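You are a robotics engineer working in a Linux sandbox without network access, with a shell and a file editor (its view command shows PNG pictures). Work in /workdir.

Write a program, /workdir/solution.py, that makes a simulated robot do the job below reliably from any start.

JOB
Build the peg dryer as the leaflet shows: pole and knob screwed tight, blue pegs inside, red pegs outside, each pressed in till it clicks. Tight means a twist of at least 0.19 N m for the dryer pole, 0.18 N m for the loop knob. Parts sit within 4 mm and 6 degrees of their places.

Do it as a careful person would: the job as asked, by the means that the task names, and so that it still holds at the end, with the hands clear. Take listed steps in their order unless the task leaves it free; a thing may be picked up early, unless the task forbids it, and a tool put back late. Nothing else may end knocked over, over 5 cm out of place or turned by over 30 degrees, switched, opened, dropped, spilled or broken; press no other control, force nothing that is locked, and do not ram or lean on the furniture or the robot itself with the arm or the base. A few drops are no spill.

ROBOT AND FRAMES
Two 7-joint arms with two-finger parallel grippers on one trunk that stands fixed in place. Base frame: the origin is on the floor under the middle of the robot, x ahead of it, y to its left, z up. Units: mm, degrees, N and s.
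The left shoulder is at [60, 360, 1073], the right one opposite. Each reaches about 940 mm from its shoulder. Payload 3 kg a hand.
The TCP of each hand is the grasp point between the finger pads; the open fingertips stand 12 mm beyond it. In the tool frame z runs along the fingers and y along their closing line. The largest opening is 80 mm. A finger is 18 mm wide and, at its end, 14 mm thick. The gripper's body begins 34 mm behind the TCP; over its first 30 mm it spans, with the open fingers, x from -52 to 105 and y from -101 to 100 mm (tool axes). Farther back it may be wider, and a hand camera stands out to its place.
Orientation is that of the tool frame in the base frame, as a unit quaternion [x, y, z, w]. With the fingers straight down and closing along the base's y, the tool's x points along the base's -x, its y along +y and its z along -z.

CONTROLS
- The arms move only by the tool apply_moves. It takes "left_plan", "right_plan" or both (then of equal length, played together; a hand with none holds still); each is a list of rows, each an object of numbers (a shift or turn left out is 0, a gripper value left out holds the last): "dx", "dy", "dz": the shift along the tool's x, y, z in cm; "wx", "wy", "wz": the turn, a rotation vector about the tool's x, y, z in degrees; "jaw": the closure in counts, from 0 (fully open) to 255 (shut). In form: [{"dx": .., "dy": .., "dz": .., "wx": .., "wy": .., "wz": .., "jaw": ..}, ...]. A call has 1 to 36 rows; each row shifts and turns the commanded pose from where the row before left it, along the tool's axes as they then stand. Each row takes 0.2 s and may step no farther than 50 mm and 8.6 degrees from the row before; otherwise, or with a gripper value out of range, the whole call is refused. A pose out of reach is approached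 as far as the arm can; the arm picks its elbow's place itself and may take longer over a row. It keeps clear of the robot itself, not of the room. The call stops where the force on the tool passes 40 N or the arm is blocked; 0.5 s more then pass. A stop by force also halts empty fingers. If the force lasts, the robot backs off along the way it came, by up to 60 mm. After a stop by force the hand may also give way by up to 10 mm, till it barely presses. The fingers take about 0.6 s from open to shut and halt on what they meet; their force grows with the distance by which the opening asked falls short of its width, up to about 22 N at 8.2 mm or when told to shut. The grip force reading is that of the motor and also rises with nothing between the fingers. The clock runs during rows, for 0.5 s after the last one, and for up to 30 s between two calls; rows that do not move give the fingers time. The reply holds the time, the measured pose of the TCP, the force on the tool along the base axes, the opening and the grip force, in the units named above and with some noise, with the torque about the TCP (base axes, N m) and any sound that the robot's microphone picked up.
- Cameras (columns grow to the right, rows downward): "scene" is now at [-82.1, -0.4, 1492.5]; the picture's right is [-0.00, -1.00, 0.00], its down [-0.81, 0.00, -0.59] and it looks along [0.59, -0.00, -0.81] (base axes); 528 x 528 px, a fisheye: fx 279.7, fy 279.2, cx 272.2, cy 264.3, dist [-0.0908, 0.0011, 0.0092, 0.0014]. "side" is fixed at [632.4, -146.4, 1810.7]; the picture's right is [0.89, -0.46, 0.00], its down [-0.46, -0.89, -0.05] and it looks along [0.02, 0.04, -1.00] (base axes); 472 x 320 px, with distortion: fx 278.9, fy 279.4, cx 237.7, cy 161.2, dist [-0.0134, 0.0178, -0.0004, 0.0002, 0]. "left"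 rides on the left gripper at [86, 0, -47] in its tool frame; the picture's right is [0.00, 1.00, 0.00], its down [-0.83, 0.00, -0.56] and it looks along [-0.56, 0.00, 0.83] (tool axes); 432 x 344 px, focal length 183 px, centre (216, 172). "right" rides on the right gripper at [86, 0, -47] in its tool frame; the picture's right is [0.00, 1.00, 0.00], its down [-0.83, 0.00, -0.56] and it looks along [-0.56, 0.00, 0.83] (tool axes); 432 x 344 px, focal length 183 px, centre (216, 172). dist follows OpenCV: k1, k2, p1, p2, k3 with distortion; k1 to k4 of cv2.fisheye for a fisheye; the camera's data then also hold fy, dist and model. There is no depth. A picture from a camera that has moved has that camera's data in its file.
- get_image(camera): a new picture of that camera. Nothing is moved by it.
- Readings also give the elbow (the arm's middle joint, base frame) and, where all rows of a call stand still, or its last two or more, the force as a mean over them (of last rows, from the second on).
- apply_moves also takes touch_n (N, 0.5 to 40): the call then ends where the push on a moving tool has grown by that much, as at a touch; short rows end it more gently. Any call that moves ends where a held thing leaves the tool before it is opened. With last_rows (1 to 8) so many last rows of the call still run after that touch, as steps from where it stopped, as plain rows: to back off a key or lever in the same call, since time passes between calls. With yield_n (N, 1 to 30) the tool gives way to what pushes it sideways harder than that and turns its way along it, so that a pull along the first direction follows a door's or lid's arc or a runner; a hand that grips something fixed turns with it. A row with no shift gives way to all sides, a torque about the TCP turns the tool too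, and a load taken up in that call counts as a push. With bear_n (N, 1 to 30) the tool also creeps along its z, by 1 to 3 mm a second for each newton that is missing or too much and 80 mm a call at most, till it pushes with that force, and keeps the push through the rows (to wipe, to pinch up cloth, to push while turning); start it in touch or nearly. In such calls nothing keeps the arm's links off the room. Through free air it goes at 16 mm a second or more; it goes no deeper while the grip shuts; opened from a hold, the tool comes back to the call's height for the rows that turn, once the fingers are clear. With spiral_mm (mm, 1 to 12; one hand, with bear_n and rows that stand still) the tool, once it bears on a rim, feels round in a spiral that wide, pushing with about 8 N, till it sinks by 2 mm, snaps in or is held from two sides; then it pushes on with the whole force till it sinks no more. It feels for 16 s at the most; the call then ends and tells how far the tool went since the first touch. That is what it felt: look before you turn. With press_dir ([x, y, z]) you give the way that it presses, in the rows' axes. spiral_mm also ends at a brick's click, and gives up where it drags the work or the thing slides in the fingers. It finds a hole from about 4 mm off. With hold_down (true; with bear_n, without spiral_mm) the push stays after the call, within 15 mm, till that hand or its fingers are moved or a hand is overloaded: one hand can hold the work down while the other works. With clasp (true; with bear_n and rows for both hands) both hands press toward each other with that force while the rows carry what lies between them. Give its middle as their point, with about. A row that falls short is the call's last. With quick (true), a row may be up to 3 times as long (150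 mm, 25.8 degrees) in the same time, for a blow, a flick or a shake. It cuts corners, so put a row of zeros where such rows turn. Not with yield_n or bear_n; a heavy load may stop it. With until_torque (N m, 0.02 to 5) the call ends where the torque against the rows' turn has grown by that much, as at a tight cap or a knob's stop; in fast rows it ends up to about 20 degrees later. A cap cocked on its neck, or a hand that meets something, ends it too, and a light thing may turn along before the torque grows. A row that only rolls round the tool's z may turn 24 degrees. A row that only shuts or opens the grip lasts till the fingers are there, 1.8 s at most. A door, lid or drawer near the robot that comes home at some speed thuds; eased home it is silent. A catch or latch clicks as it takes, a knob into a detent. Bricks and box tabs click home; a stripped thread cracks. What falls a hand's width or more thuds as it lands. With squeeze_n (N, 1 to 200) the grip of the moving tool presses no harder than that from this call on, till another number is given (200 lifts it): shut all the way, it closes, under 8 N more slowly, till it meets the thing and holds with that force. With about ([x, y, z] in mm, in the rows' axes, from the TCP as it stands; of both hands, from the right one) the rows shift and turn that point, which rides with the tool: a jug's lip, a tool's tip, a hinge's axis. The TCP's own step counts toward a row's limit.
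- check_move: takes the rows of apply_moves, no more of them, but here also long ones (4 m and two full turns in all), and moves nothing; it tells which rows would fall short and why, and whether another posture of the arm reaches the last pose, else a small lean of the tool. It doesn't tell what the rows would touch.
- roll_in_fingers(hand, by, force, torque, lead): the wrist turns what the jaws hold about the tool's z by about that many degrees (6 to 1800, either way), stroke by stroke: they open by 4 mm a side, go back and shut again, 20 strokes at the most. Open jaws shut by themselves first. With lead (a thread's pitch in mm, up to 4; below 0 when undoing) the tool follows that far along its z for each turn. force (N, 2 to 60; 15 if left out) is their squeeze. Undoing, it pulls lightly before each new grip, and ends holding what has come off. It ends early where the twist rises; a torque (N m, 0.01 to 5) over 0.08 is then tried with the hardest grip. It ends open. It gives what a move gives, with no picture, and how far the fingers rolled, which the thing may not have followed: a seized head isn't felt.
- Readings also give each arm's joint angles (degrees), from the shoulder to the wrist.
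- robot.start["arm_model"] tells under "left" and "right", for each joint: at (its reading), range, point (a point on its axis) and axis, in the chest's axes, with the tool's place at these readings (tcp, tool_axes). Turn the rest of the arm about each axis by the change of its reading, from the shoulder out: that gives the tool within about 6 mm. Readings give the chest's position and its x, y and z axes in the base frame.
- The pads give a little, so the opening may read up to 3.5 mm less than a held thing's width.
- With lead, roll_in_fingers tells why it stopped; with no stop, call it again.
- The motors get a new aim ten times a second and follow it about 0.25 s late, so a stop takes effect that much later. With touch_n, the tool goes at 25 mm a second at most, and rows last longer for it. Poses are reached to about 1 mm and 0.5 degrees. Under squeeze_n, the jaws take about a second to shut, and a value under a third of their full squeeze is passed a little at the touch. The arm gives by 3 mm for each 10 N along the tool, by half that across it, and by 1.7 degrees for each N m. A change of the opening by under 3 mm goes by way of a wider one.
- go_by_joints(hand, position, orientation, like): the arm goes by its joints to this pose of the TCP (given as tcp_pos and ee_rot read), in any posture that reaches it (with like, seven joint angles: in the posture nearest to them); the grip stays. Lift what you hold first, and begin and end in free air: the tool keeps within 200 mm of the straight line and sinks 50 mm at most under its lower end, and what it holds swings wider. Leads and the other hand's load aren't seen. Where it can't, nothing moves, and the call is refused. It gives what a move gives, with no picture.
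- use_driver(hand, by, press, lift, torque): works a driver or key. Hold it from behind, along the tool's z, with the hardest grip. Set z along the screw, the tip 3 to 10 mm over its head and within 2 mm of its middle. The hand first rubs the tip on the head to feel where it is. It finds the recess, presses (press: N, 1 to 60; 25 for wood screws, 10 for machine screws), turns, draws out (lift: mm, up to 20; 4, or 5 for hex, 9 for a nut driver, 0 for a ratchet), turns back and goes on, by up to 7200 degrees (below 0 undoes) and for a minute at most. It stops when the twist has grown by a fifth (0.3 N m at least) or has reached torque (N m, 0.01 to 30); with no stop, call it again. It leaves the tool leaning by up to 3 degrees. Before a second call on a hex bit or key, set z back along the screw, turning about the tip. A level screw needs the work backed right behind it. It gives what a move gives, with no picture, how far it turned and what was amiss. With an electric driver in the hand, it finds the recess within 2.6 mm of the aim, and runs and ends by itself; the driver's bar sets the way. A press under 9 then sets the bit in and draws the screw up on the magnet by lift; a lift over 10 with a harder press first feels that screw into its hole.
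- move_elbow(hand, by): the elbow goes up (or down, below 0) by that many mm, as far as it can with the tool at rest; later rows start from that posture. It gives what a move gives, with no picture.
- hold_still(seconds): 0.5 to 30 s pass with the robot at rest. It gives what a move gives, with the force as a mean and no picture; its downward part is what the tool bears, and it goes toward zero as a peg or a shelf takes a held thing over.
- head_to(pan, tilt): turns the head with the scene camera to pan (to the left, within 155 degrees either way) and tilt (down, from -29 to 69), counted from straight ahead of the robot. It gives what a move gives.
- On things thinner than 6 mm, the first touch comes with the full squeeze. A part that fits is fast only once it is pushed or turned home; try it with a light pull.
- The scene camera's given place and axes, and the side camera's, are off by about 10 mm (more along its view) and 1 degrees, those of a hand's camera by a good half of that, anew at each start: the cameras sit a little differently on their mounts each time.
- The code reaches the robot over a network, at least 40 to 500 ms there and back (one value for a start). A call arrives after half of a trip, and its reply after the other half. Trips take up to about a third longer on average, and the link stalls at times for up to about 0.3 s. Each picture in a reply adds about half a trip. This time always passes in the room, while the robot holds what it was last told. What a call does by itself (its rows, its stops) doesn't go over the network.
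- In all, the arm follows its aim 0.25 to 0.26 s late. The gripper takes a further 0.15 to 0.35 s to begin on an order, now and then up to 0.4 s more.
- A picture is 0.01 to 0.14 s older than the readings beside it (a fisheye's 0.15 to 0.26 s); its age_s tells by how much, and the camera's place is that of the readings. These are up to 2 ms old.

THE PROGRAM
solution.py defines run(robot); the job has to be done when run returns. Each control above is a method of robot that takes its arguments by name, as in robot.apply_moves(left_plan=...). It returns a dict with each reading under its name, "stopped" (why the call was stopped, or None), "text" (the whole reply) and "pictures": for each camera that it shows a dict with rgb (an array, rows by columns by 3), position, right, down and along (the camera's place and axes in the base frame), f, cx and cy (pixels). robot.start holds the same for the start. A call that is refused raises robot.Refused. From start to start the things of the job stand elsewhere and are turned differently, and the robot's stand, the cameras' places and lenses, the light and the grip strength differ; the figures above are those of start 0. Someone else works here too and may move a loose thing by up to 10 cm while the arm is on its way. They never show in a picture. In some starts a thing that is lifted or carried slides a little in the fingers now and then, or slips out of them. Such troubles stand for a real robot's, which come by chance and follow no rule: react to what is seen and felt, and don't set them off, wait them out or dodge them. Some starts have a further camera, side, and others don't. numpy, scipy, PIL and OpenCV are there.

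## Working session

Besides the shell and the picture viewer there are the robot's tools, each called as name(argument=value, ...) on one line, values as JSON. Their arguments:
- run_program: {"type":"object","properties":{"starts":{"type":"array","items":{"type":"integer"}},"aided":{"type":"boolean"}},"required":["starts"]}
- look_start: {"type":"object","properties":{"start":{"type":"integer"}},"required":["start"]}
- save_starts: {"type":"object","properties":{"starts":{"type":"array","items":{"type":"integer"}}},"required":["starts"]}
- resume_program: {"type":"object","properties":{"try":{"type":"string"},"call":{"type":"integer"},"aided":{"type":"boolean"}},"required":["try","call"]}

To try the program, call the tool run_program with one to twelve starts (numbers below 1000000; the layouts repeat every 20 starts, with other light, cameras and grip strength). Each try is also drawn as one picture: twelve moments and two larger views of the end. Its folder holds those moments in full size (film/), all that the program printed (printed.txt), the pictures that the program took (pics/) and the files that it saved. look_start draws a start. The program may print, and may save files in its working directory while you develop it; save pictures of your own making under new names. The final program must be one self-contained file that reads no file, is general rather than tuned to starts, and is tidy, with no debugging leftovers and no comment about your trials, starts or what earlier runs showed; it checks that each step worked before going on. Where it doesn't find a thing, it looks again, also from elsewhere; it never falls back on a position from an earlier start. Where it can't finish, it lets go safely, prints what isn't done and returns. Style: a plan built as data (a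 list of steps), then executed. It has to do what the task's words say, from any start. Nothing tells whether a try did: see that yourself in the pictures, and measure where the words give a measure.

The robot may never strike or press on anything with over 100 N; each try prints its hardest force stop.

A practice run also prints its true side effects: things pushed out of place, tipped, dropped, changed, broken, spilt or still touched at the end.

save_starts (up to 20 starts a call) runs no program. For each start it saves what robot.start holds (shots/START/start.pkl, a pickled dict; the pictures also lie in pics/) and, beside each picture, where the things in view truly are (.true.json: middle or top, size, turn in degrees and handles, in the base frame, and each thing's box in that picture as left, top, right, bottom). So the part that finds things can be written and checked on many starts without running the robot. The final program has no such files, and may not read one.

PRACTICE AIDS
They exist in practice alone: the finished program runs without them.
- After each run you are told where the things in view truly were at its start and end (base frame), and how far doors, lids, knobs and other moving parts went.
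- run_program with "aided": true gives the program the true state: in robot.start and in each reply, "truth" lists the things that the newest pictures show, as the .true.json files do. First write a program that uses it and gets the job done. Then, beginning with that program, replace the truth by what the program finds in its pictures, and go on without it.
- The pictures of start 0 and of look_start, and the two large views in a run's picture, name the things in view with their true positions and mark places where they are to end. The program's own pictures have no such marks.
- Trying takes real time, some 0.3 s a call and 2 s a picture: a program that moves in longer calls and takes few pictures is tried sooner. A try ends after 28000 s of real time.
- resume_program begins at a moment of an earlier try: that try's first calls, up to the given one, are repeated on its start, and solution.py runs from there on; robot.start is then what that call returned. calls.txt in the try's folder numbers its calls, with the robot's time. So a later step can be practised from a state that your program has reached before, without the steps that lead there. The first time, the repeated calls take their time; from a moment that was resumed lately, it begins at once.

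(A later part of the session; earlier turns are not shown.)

View /workdir/pics/a.png

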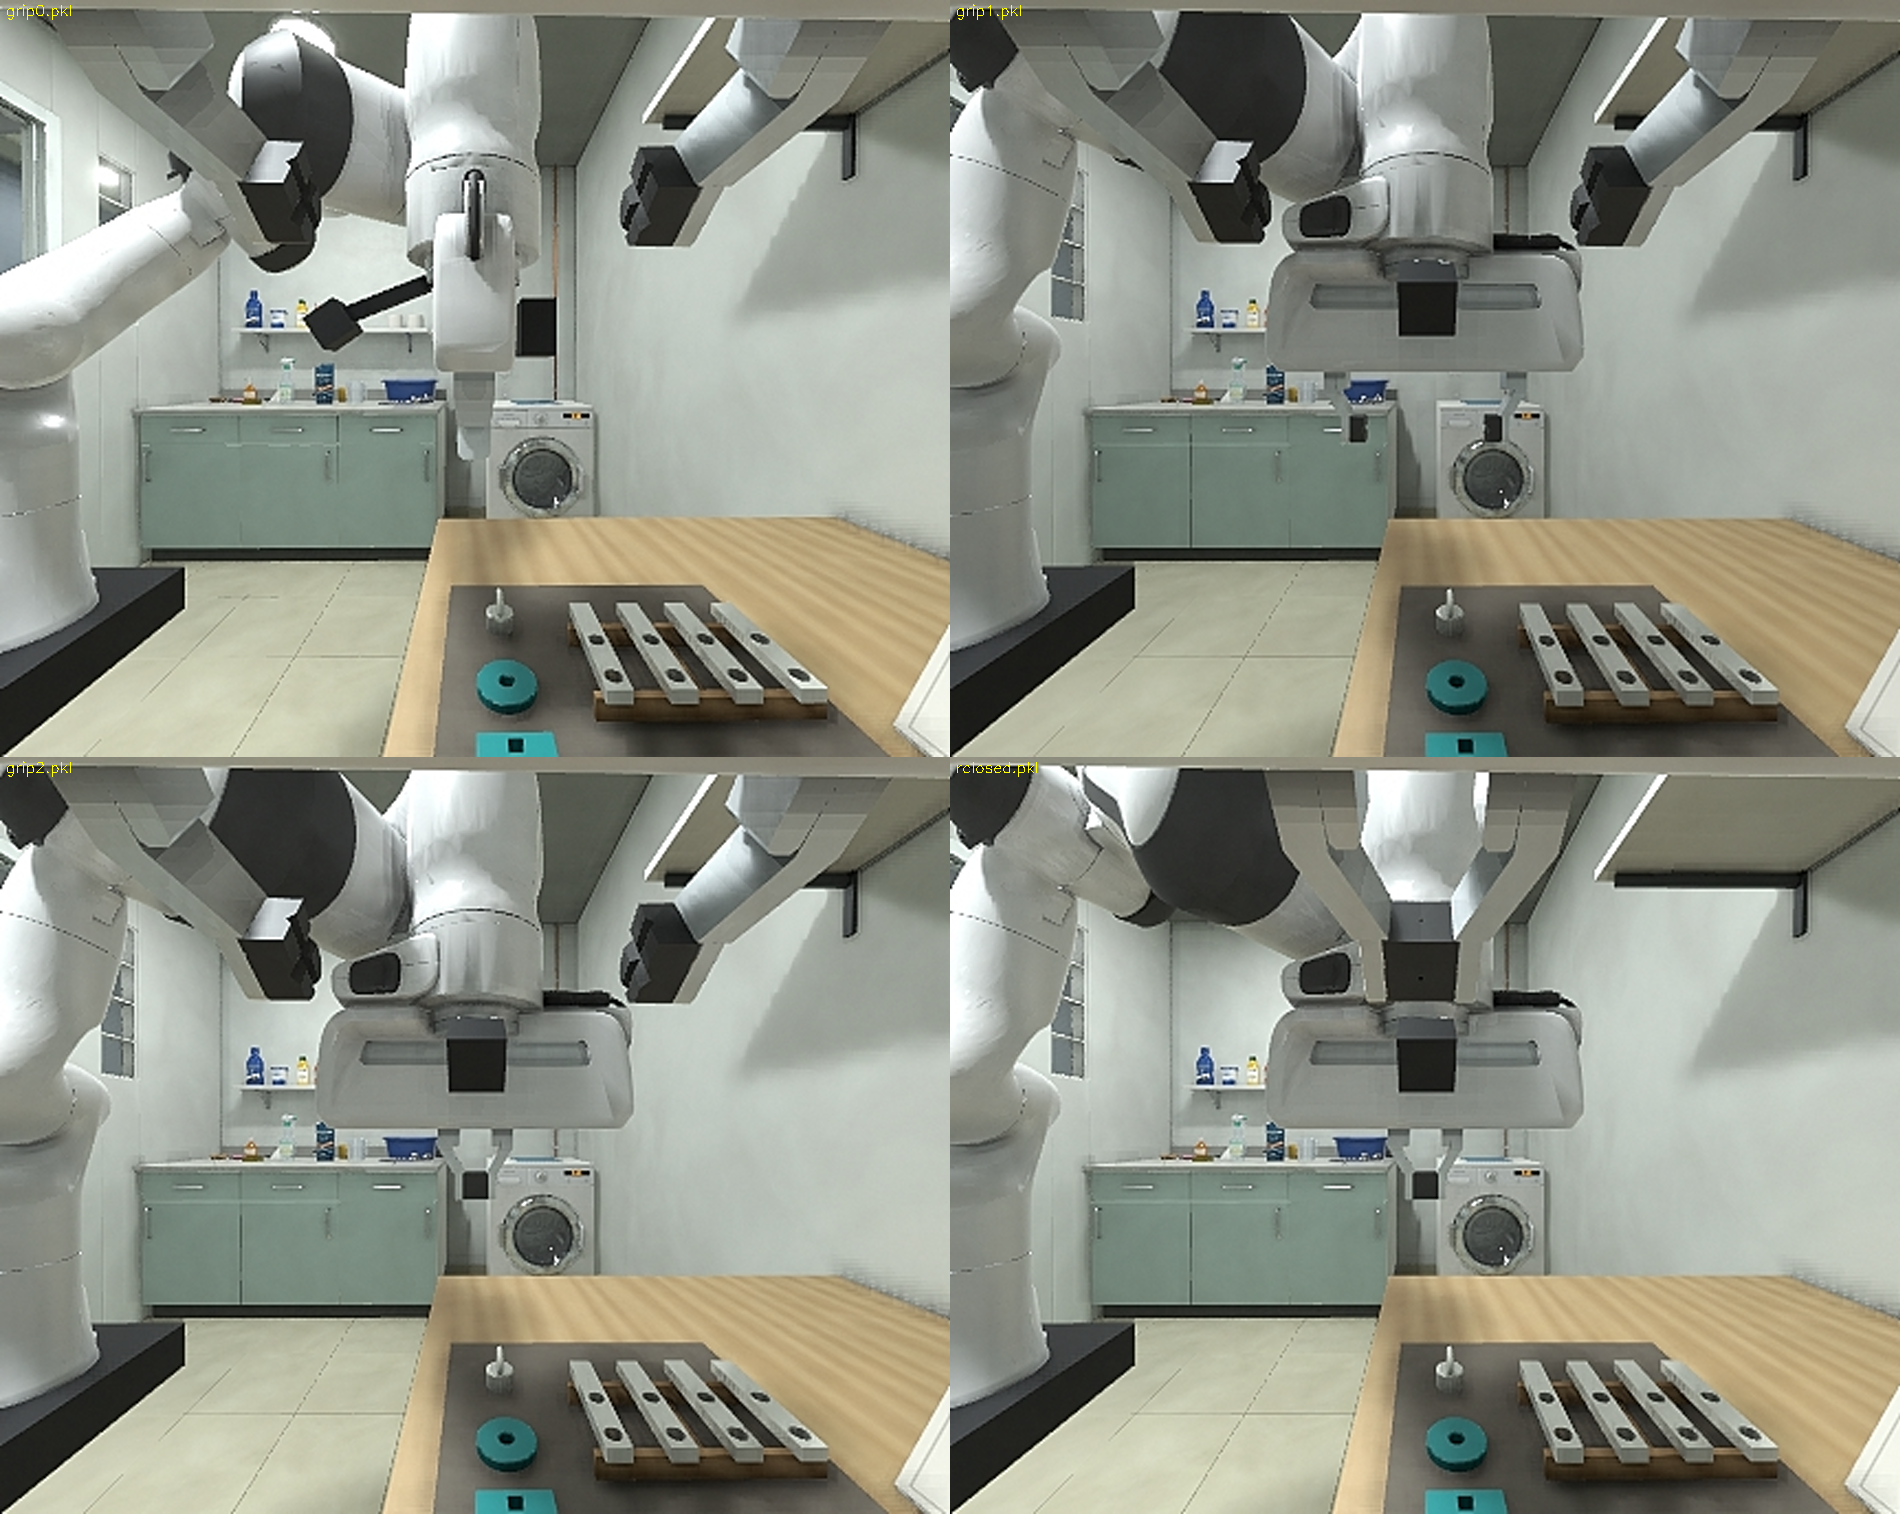

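View /workdir/pics/b.png

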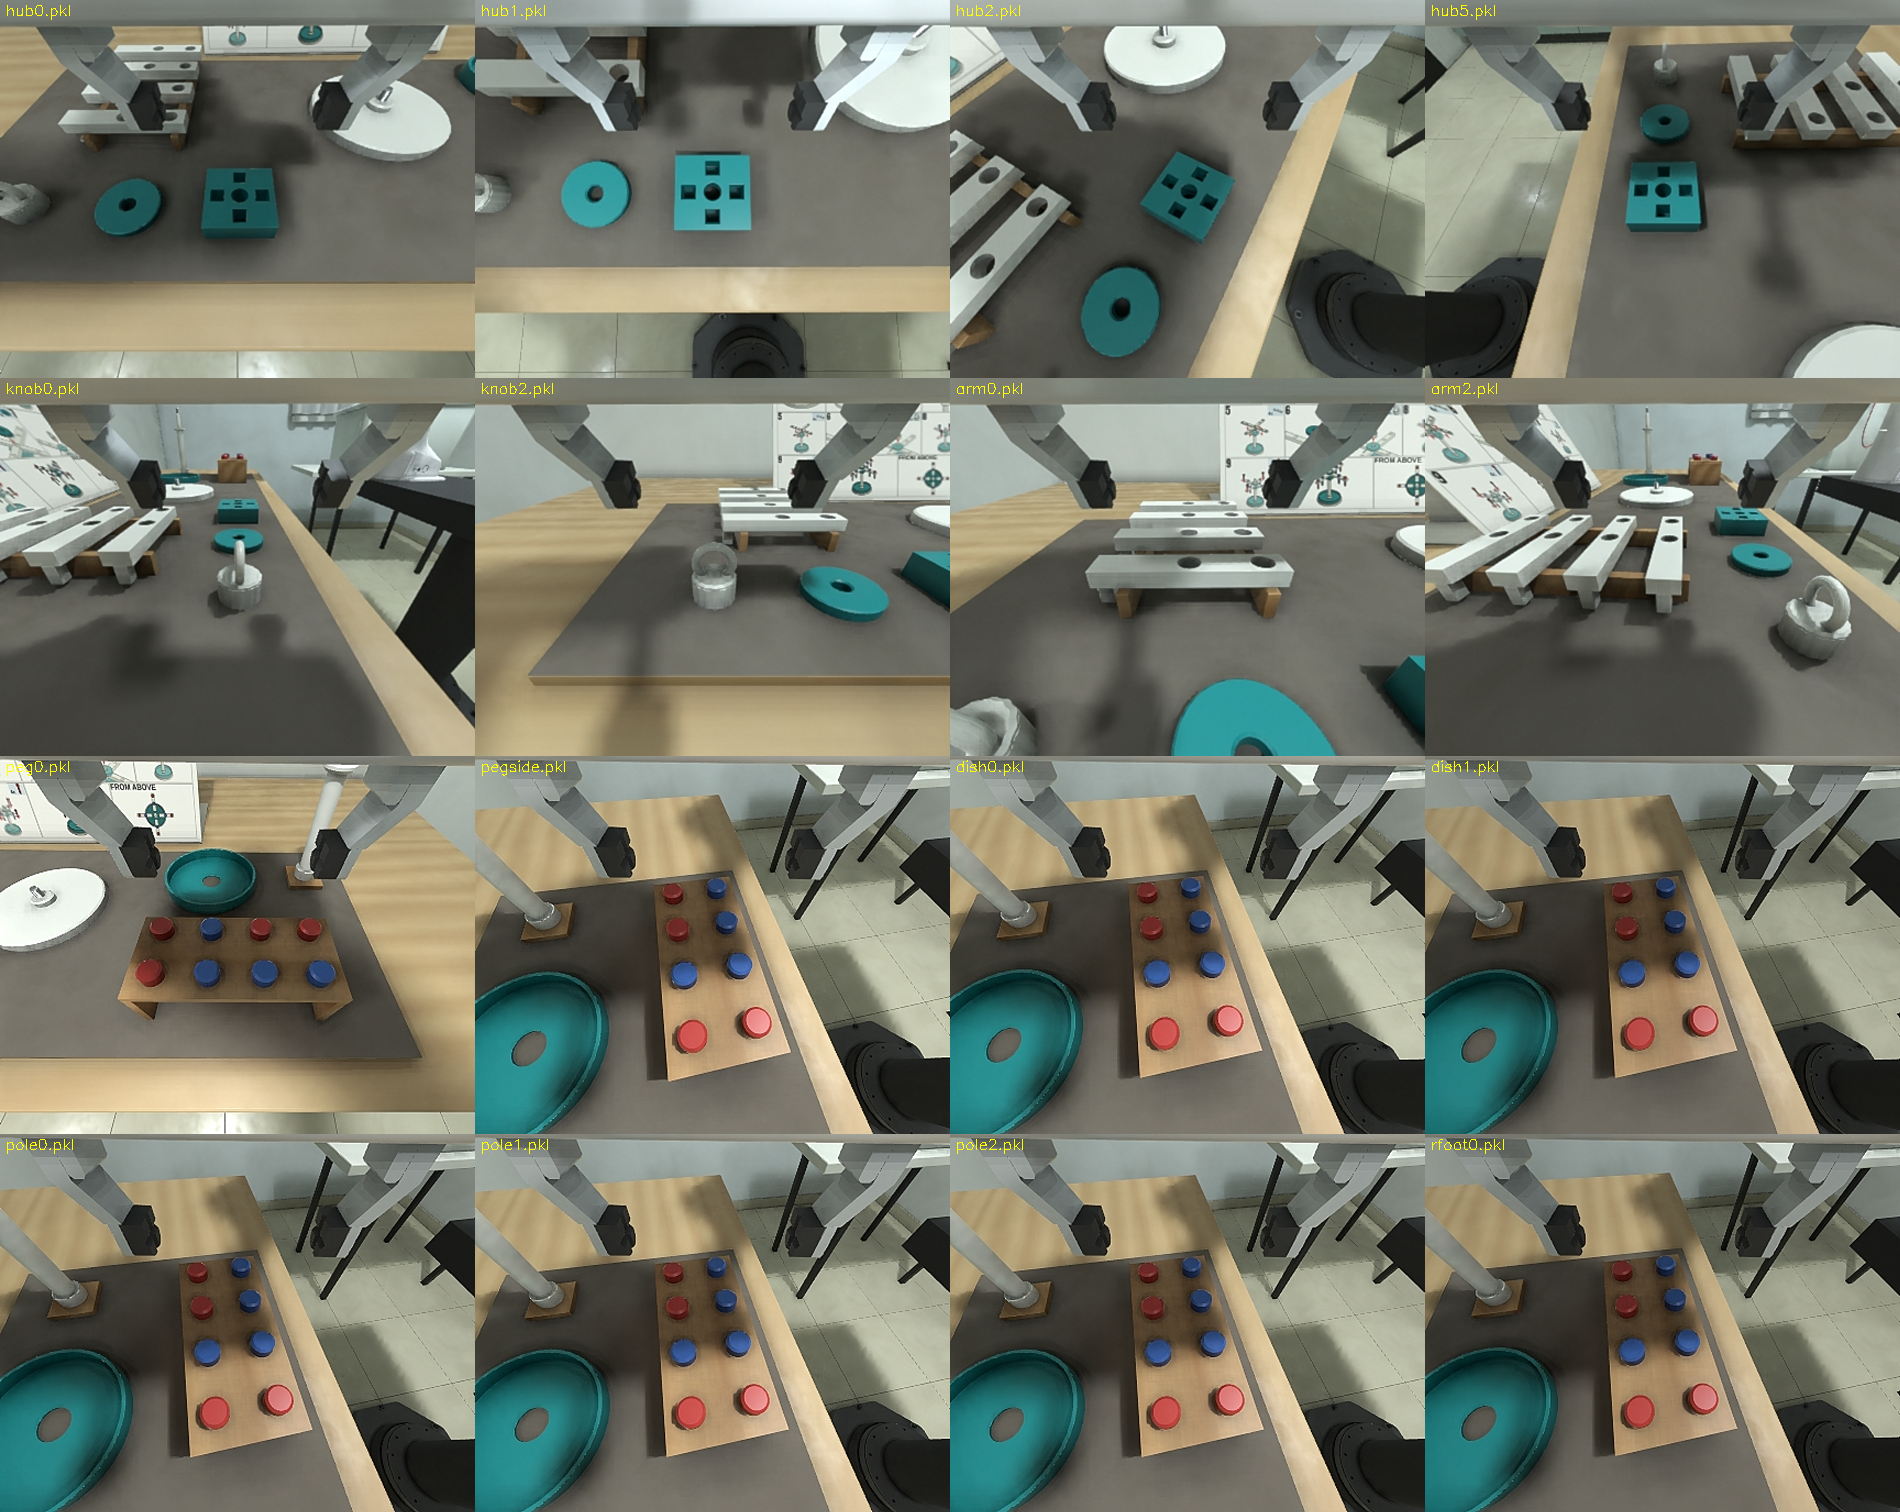

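```bash
cd /workdir; cat > dev/meas.py <<'E'
"""offline measuring tool: parametric edge models"""
import numpy as np, cv2, pickle
from scipy.spatial.transform import Rotation as Rot
from scipy.optimize import least_squares
def load(p):
    d=pickle.load(open(p,'rb'))
    R=np.array([d['right'],d['down'],d['along']]).T
    u,s,vt=np.linalg.svd(R); d['R']=u@vt; d['p']=np.array(d['position'])
    d['img']=cv2.GaussianBlur(d['rgb'].astype(np.float32),(0,0),0.6); d['name']=p.split('/')[-1]
    return d
def campose(v,m):
    return v['R']@Rot.from_rotvec(m[3:6],degrees=True).as_matrix(), v['p']+v['R']@m[:3]
def proj(v,m,P):
    R,p=campose(v,m); Q=(P-p)@R
    f=182.9+(m[6] if len(m)>6 else 0); c=np.array([215.5,171.5])+(m[7:9] if len(m)>7 else 0)
    return Q[:,:2]/Q[:,2:]*f+c
def back(v,m,uv,axis,val):
    R,p=campose(v,m); d=R@np.array([(uv[0]-215.5)/182.9,(uv[1]-171.5)/182.9,1]); return p+d*(val-p[axis])/d[axis]
def circle(c,r,z,n=48,up=1,out=1):
    a=np.arange(n)*2*np.pi/n; e=np.c_[np.cos(a),np.sin(a),0*a]
    return np.hstack([np.array([c[0],c[1],z])+r*e, np.c_[-e[:,1],e[:,0],0*a], np.tile([0,0,up],(n,1)), out*e])
def line(a,b,n1,n2,n=12):
    a,b=np.array(a,float),np.array(b,float); t=((np.arange(n)+.5)/n*.8+.1)[:,None]
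    return np.hstack([a+(b-a)*t,np.tile(np.r_[(b-a)/np.linalg.norm(b-a),n1,n2],(n,1))])
def rect(x0,x1,y0,y1,z,up=1,out=1,n=12):
    U=[0,0,up]
    return np.vstack([line([x0,y0,z],[x1,y0,z],U,[0,-out,0],n),line([x0,y1,z],[x1,y1,z],U,[0,out,0],n),line([x0,y0,z],[x0,y1,z],U,[-out,0,0],n),line([x1,y0,z],[x1,y1,z],U,[out,0,0],n)])
def posts(x0,x1,y0,y1,z0,z1,n=6):
    return np.vstack([line([x,y,z0],[x,y,z1],[sx,0,0],[0,sy,0],n) for x,sx in((x0,-1),(x1,1)) for y,sy in((y0,-1),(y1,1))])
def place(E,p,yaw):
    R=Rot.from_euler('z',yaw,degrees=True).as_matrix(); F=(E.reshape(-1,4,3)@R.T); F[:,0]+=p; return F.reshape(-1,12)
def measure(v,m,E,rng):
    R,p=campose(v,m); P=E[:,:3]; ray=p-P; ray/=np.linalg.norm(ray,axis=1)[:,None]
    vis=np.maximum((ray*E[:,6:9]).sum(1),(ray*E[:,9:12]).sum(1))>0.05
    uv=proj(v,m,P); t=proj(v,m,P+E[:,3:6]*.1)-uv; t/=np.linalg.norm(t,axis=1)[:,None]; n=np.c_[-t[:,1],t[:,0]]
    s=np.arange(-rng-1,rng+1.01,.25); X=(uv[:,None]+s[None,:,None]*n[:,None]).astype(np.float32)
    pr=cv2.remap(v['img'],X[...,0],X[...,1],cv2.INTER_CUBIC)
    g=np.linalg.norm(pr[:,4:]-pr[:,:-4],axis=2); s=s[2:-2]
    k=np.argmax(g*np.exp(-.5*(s/rng/1.2)**2),1); i=np.arange(len(k))
    for _ in range(3):
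        k=np.clip(k,1,len(s)-2); k=k+np.argmax(np.c_[g[i,k-1],g[i,k],g[i,k+1]],1)-1
    ok=vis&(k>0)&(k<len(s)-1)&(uv>3).all(1)&(uv<[428,340]).all(1); k=np.clip(k,1,len(s)-2)
    a,b,c=g[i,k-1],g[i,k],g[i,k+1]; d=s[k]+.25*.5*(a-c)/np.minimum(a-2*b+c,-1e-6)
    ok&=b>4
    return np.where(ok)[0],(uv+d[:,None]*n)[ok],n[ok],np.minimum(1,b[ok]/20)
def fit(views,model,par,free,m,mfree=(),rngs=(8,5,3,2,1.5,1.5),verbose=True):
    par=dict(par); m=np.array(m,float); mfree=list(mfree)
    for rng in rngs:
        M=[measure(v,m,model(par,v,m),rng) for v in views]
        def res(x):
            q={**par,**dict(zip(free,x))}; mm=m.copy(); mm[mfree]=x[len(free):]
            return np.concatenate([w*((proj(v,mm,model(q,v,mm)[i,:3])-u)*n).sum(1) for v,(i,u,n,w) in zip(views,M)])
        r=least_squares(res,np.r_[[par[k] for k in free],m[mfree]],loss='cauchy',f_scale=rng/5,max_nfev=15)
        par.update(zip(free,r.x)); m[mfree]=r.x[len(free):]
    if verbose: print({k:round(float(par[k]),2) for k in free},np.round(m,2),'mad',round(np.median(np.abs(r.fun)),3),len(r.fun))
    return par,m
def draw(views,model,par,m,out,S=4,cols=3,half=60):
    ims=[]
    for v in views:
        E=model(par,v,m); R,p=campose(v,m); ray=p-E[:,:3]
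        vis=np.maximum((ray*E[:,6:9]).sum(1),(ray*E[:,9:12]).sum(1))>0
        uv=proj(v,m,E[vis,:3]); c=np.round((uv.max(0)+uv.min(0))/2).astype(int)
        im=cv2.getRectSubPix(v['rgb'],(2*half+1,2*half+1),(float(c[0]),float(c[1]))); im=cv2.resize(im,None,fx=S,fy=S,interpolation=cv2.INTER_CUBIC)
        for q in (uv-c+half+.5)*S-.5: cv2.circle(im,(int(round(q[0])),int(round(q[1]))),1,(255,0,255),-1)
        ims.append(im[::-1,::-1])
    while len(ims)%cols: ims.append(ims[0]*0)
    cv2.imwrite(out,np.vstack([np.hstack(ims[i:i+cols]) for i in range(0,len(ims),cols)])[...,::-1])
def sides(c,r,z0,z1,v,m,n=10):
    R,p=campose(v,m); d=p[:2]-np.array(c[:2]); a=np.arctan2(d[1],d[0]); b=np.arccos(r/np.linalg.norm(d)); u=np.r_[d/np.linalg.norm(d),0]
    return np.vstack([line([c[0]+r*np.cos(t),c[1]+r*np.sin(t),z0],[c[0]+r*np.cos(t),c[1]+r*np.sin(t),z1],u,u,n) for t in(a+b,a-b)])
E
cat > dev/m1.py <<'E'
import sys; sys.path.insert(0,'dev')
from meas import *
D='runs/007_start6/'
V=[load(D+f'hub{i}.pkl') for i in range(6)]
def hub(q,v,m):
    a=q['a']; s=q['s']; d=q['d']
    E=[rect(-a,a,-a,a,0,n=24),rect(-a,a,-a,a,-q['h'],up=-1,n=12),posts(-a,a,-a,a,-q['h'],0),circle((0,0),q['r'],0,24,out=-1)]
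    for x,y in((d,0),(-d,0),(0,d),(0,-d)): E.append(rect(x-s,x+s,y-s,y+s,0,out=-1,n=5))
    return place(np.vstack(E),[q['x'],q['y'],q['z']],q['yaw'])
q=dict(a=28,s=5.3,d=18,h=22,r=6.5,x=630,y=145,z=771,yaw=0)
m=np.zeros(9)
def outer(q,v,m): return hub(q,v,m)[:96+48+24]
q,m=fit(V,outer,q,['x','y'],m,range(3),rngs=(15,10,8,5))
q,m=fit(V,hub,q,['x','y','z','yaw'],m,range(6),rngs=(5,3,2,2))
q,m=fit(V,hub,q,list(q),m,range(6),rngs=(2,1.5,1.5))
q2,m2=fit(V,hub,q,list(q),m,range(7),rngs=(2,1.5,1.5))
q2,m2=fit(V,hub,q,list(q),m,range(9),rngs=(2,1.5,1.5))
for v in V: fit([v],hub,q,['x','y','z','yaw'],m,rngs=(1.5,1.5))
draw(V,hub,q,m,'pics/a.png',half=55,S=5)
np.save('dev/mL6.npy',m)
E
python3 dev/m1.py
```

```text
{'x': 630.33, 'y': 146.0} [  1.35   2.55 -10.38   0.     0.     0.     0.     0.     0.  ] mad 0.2 693
{'x': 630.18, 'y': 145.95, 'z': 770.14, 'yaw': 0.63} [-0.17  3.6  -9.64  0.52  0.54 -0.45  0.    0.    0.  ] mad 0.135 1337
{'a': 28.03, 's': 5.37, 'd': 18.02, 'h': 21.11, 'r': 6.51, 'x': 630.18, 'y': 145.95, 'z': 770.18, 'yaw': 0.63} [-0.17  2.95 -9.7   0.27  0.53 -0.44  0.    0.    0.  ] mad 0.118 1338
{'a': 28.12, 's': 5.38, 'd': 18.08, 'h': 21.2, 'r': 6.53, 'x': 630.17, 'y': 145.95, 'z': 770.17, 'yaw': 0.68} [-0.21  2.88 -9.37  0.25  0.55 -0.49 -0.92  0.    0.  ] mad 0.122 1338
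{'a': 28.61, 's': 5.47, 'd': 18.39, 'h': 22.27, 'r': 6.65, 'x': 630.15, 'y': 145.97, 'z': 770.26, 'yaw': 0.89} [-0.27  2.83 -7.17  1.8   0.8  -0.69 -6.58  0.69 -4.93] mad 0.116 1338
{'x': 630.08, 'y': 146.04, 'z': 770.33, 'yaw': 0.74} [-0.17  2.95 -9.7   0.27  0.53 -0.44  0.    0.    0.  ] mad 0.106 224
{'x': 630.16, 'y': 145.98, 'z': 770.25, 'yaw': 0.47} [-0.17  2.95 -9.7   0.27  0.53 -0.44  0.    0.    0.  ] mad 0.101 200
{'x': 630.2, 'y': 146.08, 'z': 770.63, 'yaw': 0.57} [-0.17  2.95 -9.7   0.27  0.53 -0.44  0.    0.    0.  ] mad 0.113 224
{'x': 629.86, 'y': 145.71, 'z': 769.64, 'yaw': 0.62} [-0.17  2.95 -9.7   0.27  0.53 -0.44  0.    0.    0.  ] mad 0.137 242
{'x': 630.21, 'y': 146.01, 'z': 769.99, 'yaw': 0.61} [-0.17  2.95 -9.7   0.27  0.53 -0.44  0.    0.    0.  ] mad 0.079 224
{'x': 630.18, 'y': 145.91, 'z': 770.14, 'yaw': 0.72} [-0.17  2.95 -9.7   0.27  0.53 -0.44  0.    0.    0.  ] mad 0.095 224
```

View /workdir/pics/a.png

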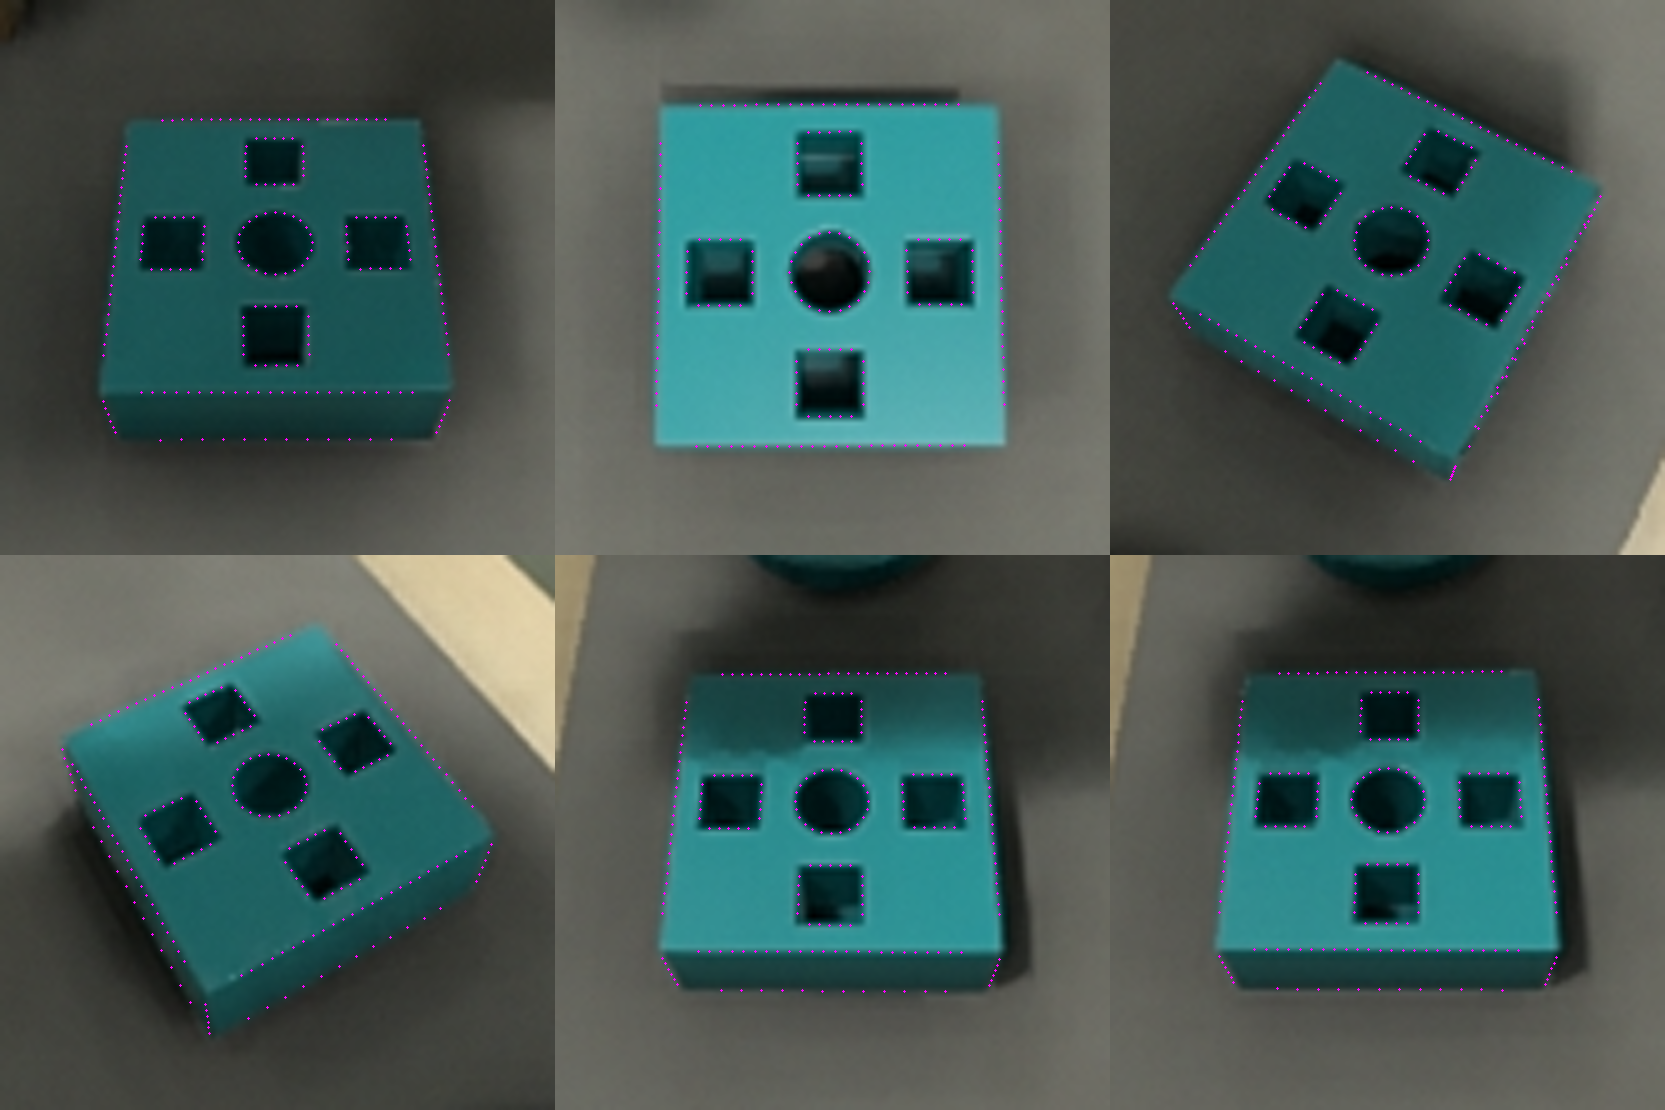

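```bash
cd /workdir; cat > dev/m2.py <<'E'
import sys; sys.path.insert(0,'dev')
from meas import *
D='runs/007_start6/'
m=np.load('dev/mL6.npy')
L=lambda *n:[load(D+k+'.pkl') for k in n]
def hub(q,v,m):
    a=28; s=5.4; d=18
    E=[rect(-a,a,-a,a,0,n=24),circle((0,0),6.5,0,24,out=-1)]
    for x,y in((d,0),(-d,0),(0,d),(0,-d)): E.append(rect(x-s,x+s,y-s,y+s,0,out=-1,n=5))
    return place(np.vstack(E),[q['x'],q['y'],q['z']],q['yaw'])
def disc(q,v,m):
    c=(q['dx'],q['dy'])
    return np.vstack([circle(c,q['R'],q['dz']),circle(c,q['r'],q['dz'],24,out=-1),circle(c,q['R'],q['dz']-q['h'],up=-1)])
q=dict(x=630.2,y=146,z=770.2,yaw=.6,dx=630,dy=241,dz=757.5,R=27,r=6.5,h=9)
V=L('hub0','hub1','hub2','hub4','disc0','disc1','disc2','knob0','arm2')
q,m=fit(V,lambda q,v,m:np.vstack([hub(q,v,m),disc(q,v,m)]),q,list(q),m,range(6),rngs=(3,2,1.5,1.5))
q2,m2=fit(V,lambda q,v,m:np.vstack([hub(q,v,m),disc(q,v,m)]),q,list(q),m,range(9),rngs=(1.5,1.5))
np.save('dev/mL6.npy',m)
def arm(q,v,m):
    w=q['w'];l=q['l']
    E=[rect(-w,w,-l,l,0,n=24),rect(-w,w,-l,l,-q['h'],up=-1,n=12),posts(-w,w,-l,l,-q['h'],0),circle((0,q['h1']),q['r'],0,24,out=-1),circle((0,q['h2']),q['r'],0,24,out=-1)]
    if v['name'] in('arm0.pkl','arm2.pkl'):
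        t=q['t'];E+=[rect(-t,t,q['ty']-t,q['ty']+t,-q['th'],up=-1,n=6),posts(-t,t,q['ty']-t,q['ty']+t,-q['th'],-q['th']+7)]
    return place(np.vstack(E),[q['x'],q['y'],q['z']],q['yaw'])
V=L('arm0','arm1','arm2','arm3','arm4','disc0')
q=dict(x=717,y=261,z=780.5,yaw=.3,w=11,l=61,h=14,h1=-2,h2=-47,r=7,t=5,ty=54,th=29)
q,m=fit(V,arm,q,list(q),m,rngs=(4,3,2,1.5,1.5))
draw(V,arm,q,m,'pics/a.png',half=105,S=3)
def knob(q,v,m):
    c=(q['x'],q['y'])
    return np.vstack([circle(c,q['R'],q['z1'],32),circle(c,q['R'],q['z0'],32,up=-1),sides(c,q['R'],q['z0'],q['z1'],v,m)])
V=L('knob0','knob1','knob2','knob3','arm2','disc0')
q=dict(x=630,y=331,z0=748.5,z1=768,R=15)
q,m=fit(V,knob,q,list(q),m,rngs=(4,3,2,1.5,1.5))
draw(V,knob,q,m,'pics/b.png',half=45,S=6)
def foot(q,v,m):
    c=(q['x'],q['y'])
    return np.vstack([circle(c,q['R'],q['z1'],96),circle(c,q['R'],q['z0'],96,up=-1),circle(c,14,q['z1']+8,24),sides(c,q['rs'],q['z1']+8,q['z1']+22,v,m)])
V=L('lfoot0','lfoot1','hub2')
q=dict(x=760,y=-19,z0=748.5,z1=762,R=76,rs=5)
q,m=fit(V,foot,q,list(q),m,rngs=(4,3,2,1.5,1.5))
draw(V,foot,q,m,'pics/c.png',half=105,S=3)
E
python3 dev/m2.py
```

```text
{'x': 630.21, 'y': 145.95, 'z': 770.3, 'yaw': 0.12, 'dx': 629.85, 'dy': 240.85, 'dz': 756.82, 'R': 26.82, 'r': 6.47, 'h': 7.2} [ 0.55  2.6  -9.35  0.13  0.25  0.01  0.    0.    0.  ] mad 0.155 2599
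{'x': 630.21, 'y': 145.95, 'z': 770.16, 'yaw': 0.11, 'dx': 629.87, 'dy': 240.7, 'dz': 756.74, 'R': 26.76, 'r': 6.44, 'h': 7.3} [  0.49   2.64 -10.47  -0.2    0.07   0.03   1.26  -0.64   1.19] mad 0.155 2595
{'x': 717.18, 'y': 261.1, 'z': 780.58, 'yaw': 0.18, 'w': 11.04, 'l': 60.84, 'h': 11.66, 'h1': -0.07, 'h2': -45.94, 'r': 7.38, 't': 4.74, 'ty': 54.78, 'th': 28.02} [ 0.55  2.6  -9.35  0.13  0.25  0.01  0.    0.    0.  ] mad 0.172 1016
{'x': 630.17, 'y': 330.87, 'z0': 749.61, 'z1': 766.48, 'R': 15.12} [ 0.55  2.6  -9.35  0.13  0.25  0.01  0.    0.    0.  ] mad 0.2 352
{'x': 761.02, 'y': -19.39, 'z0': 749.53, 'z1': 760.37, 'R': 76.28, 'rs': 1.81} [ 0.55  2.6  -9.35  0.13  0.25  0.01  0.    0.    0.  ] mad 0.224 468
```

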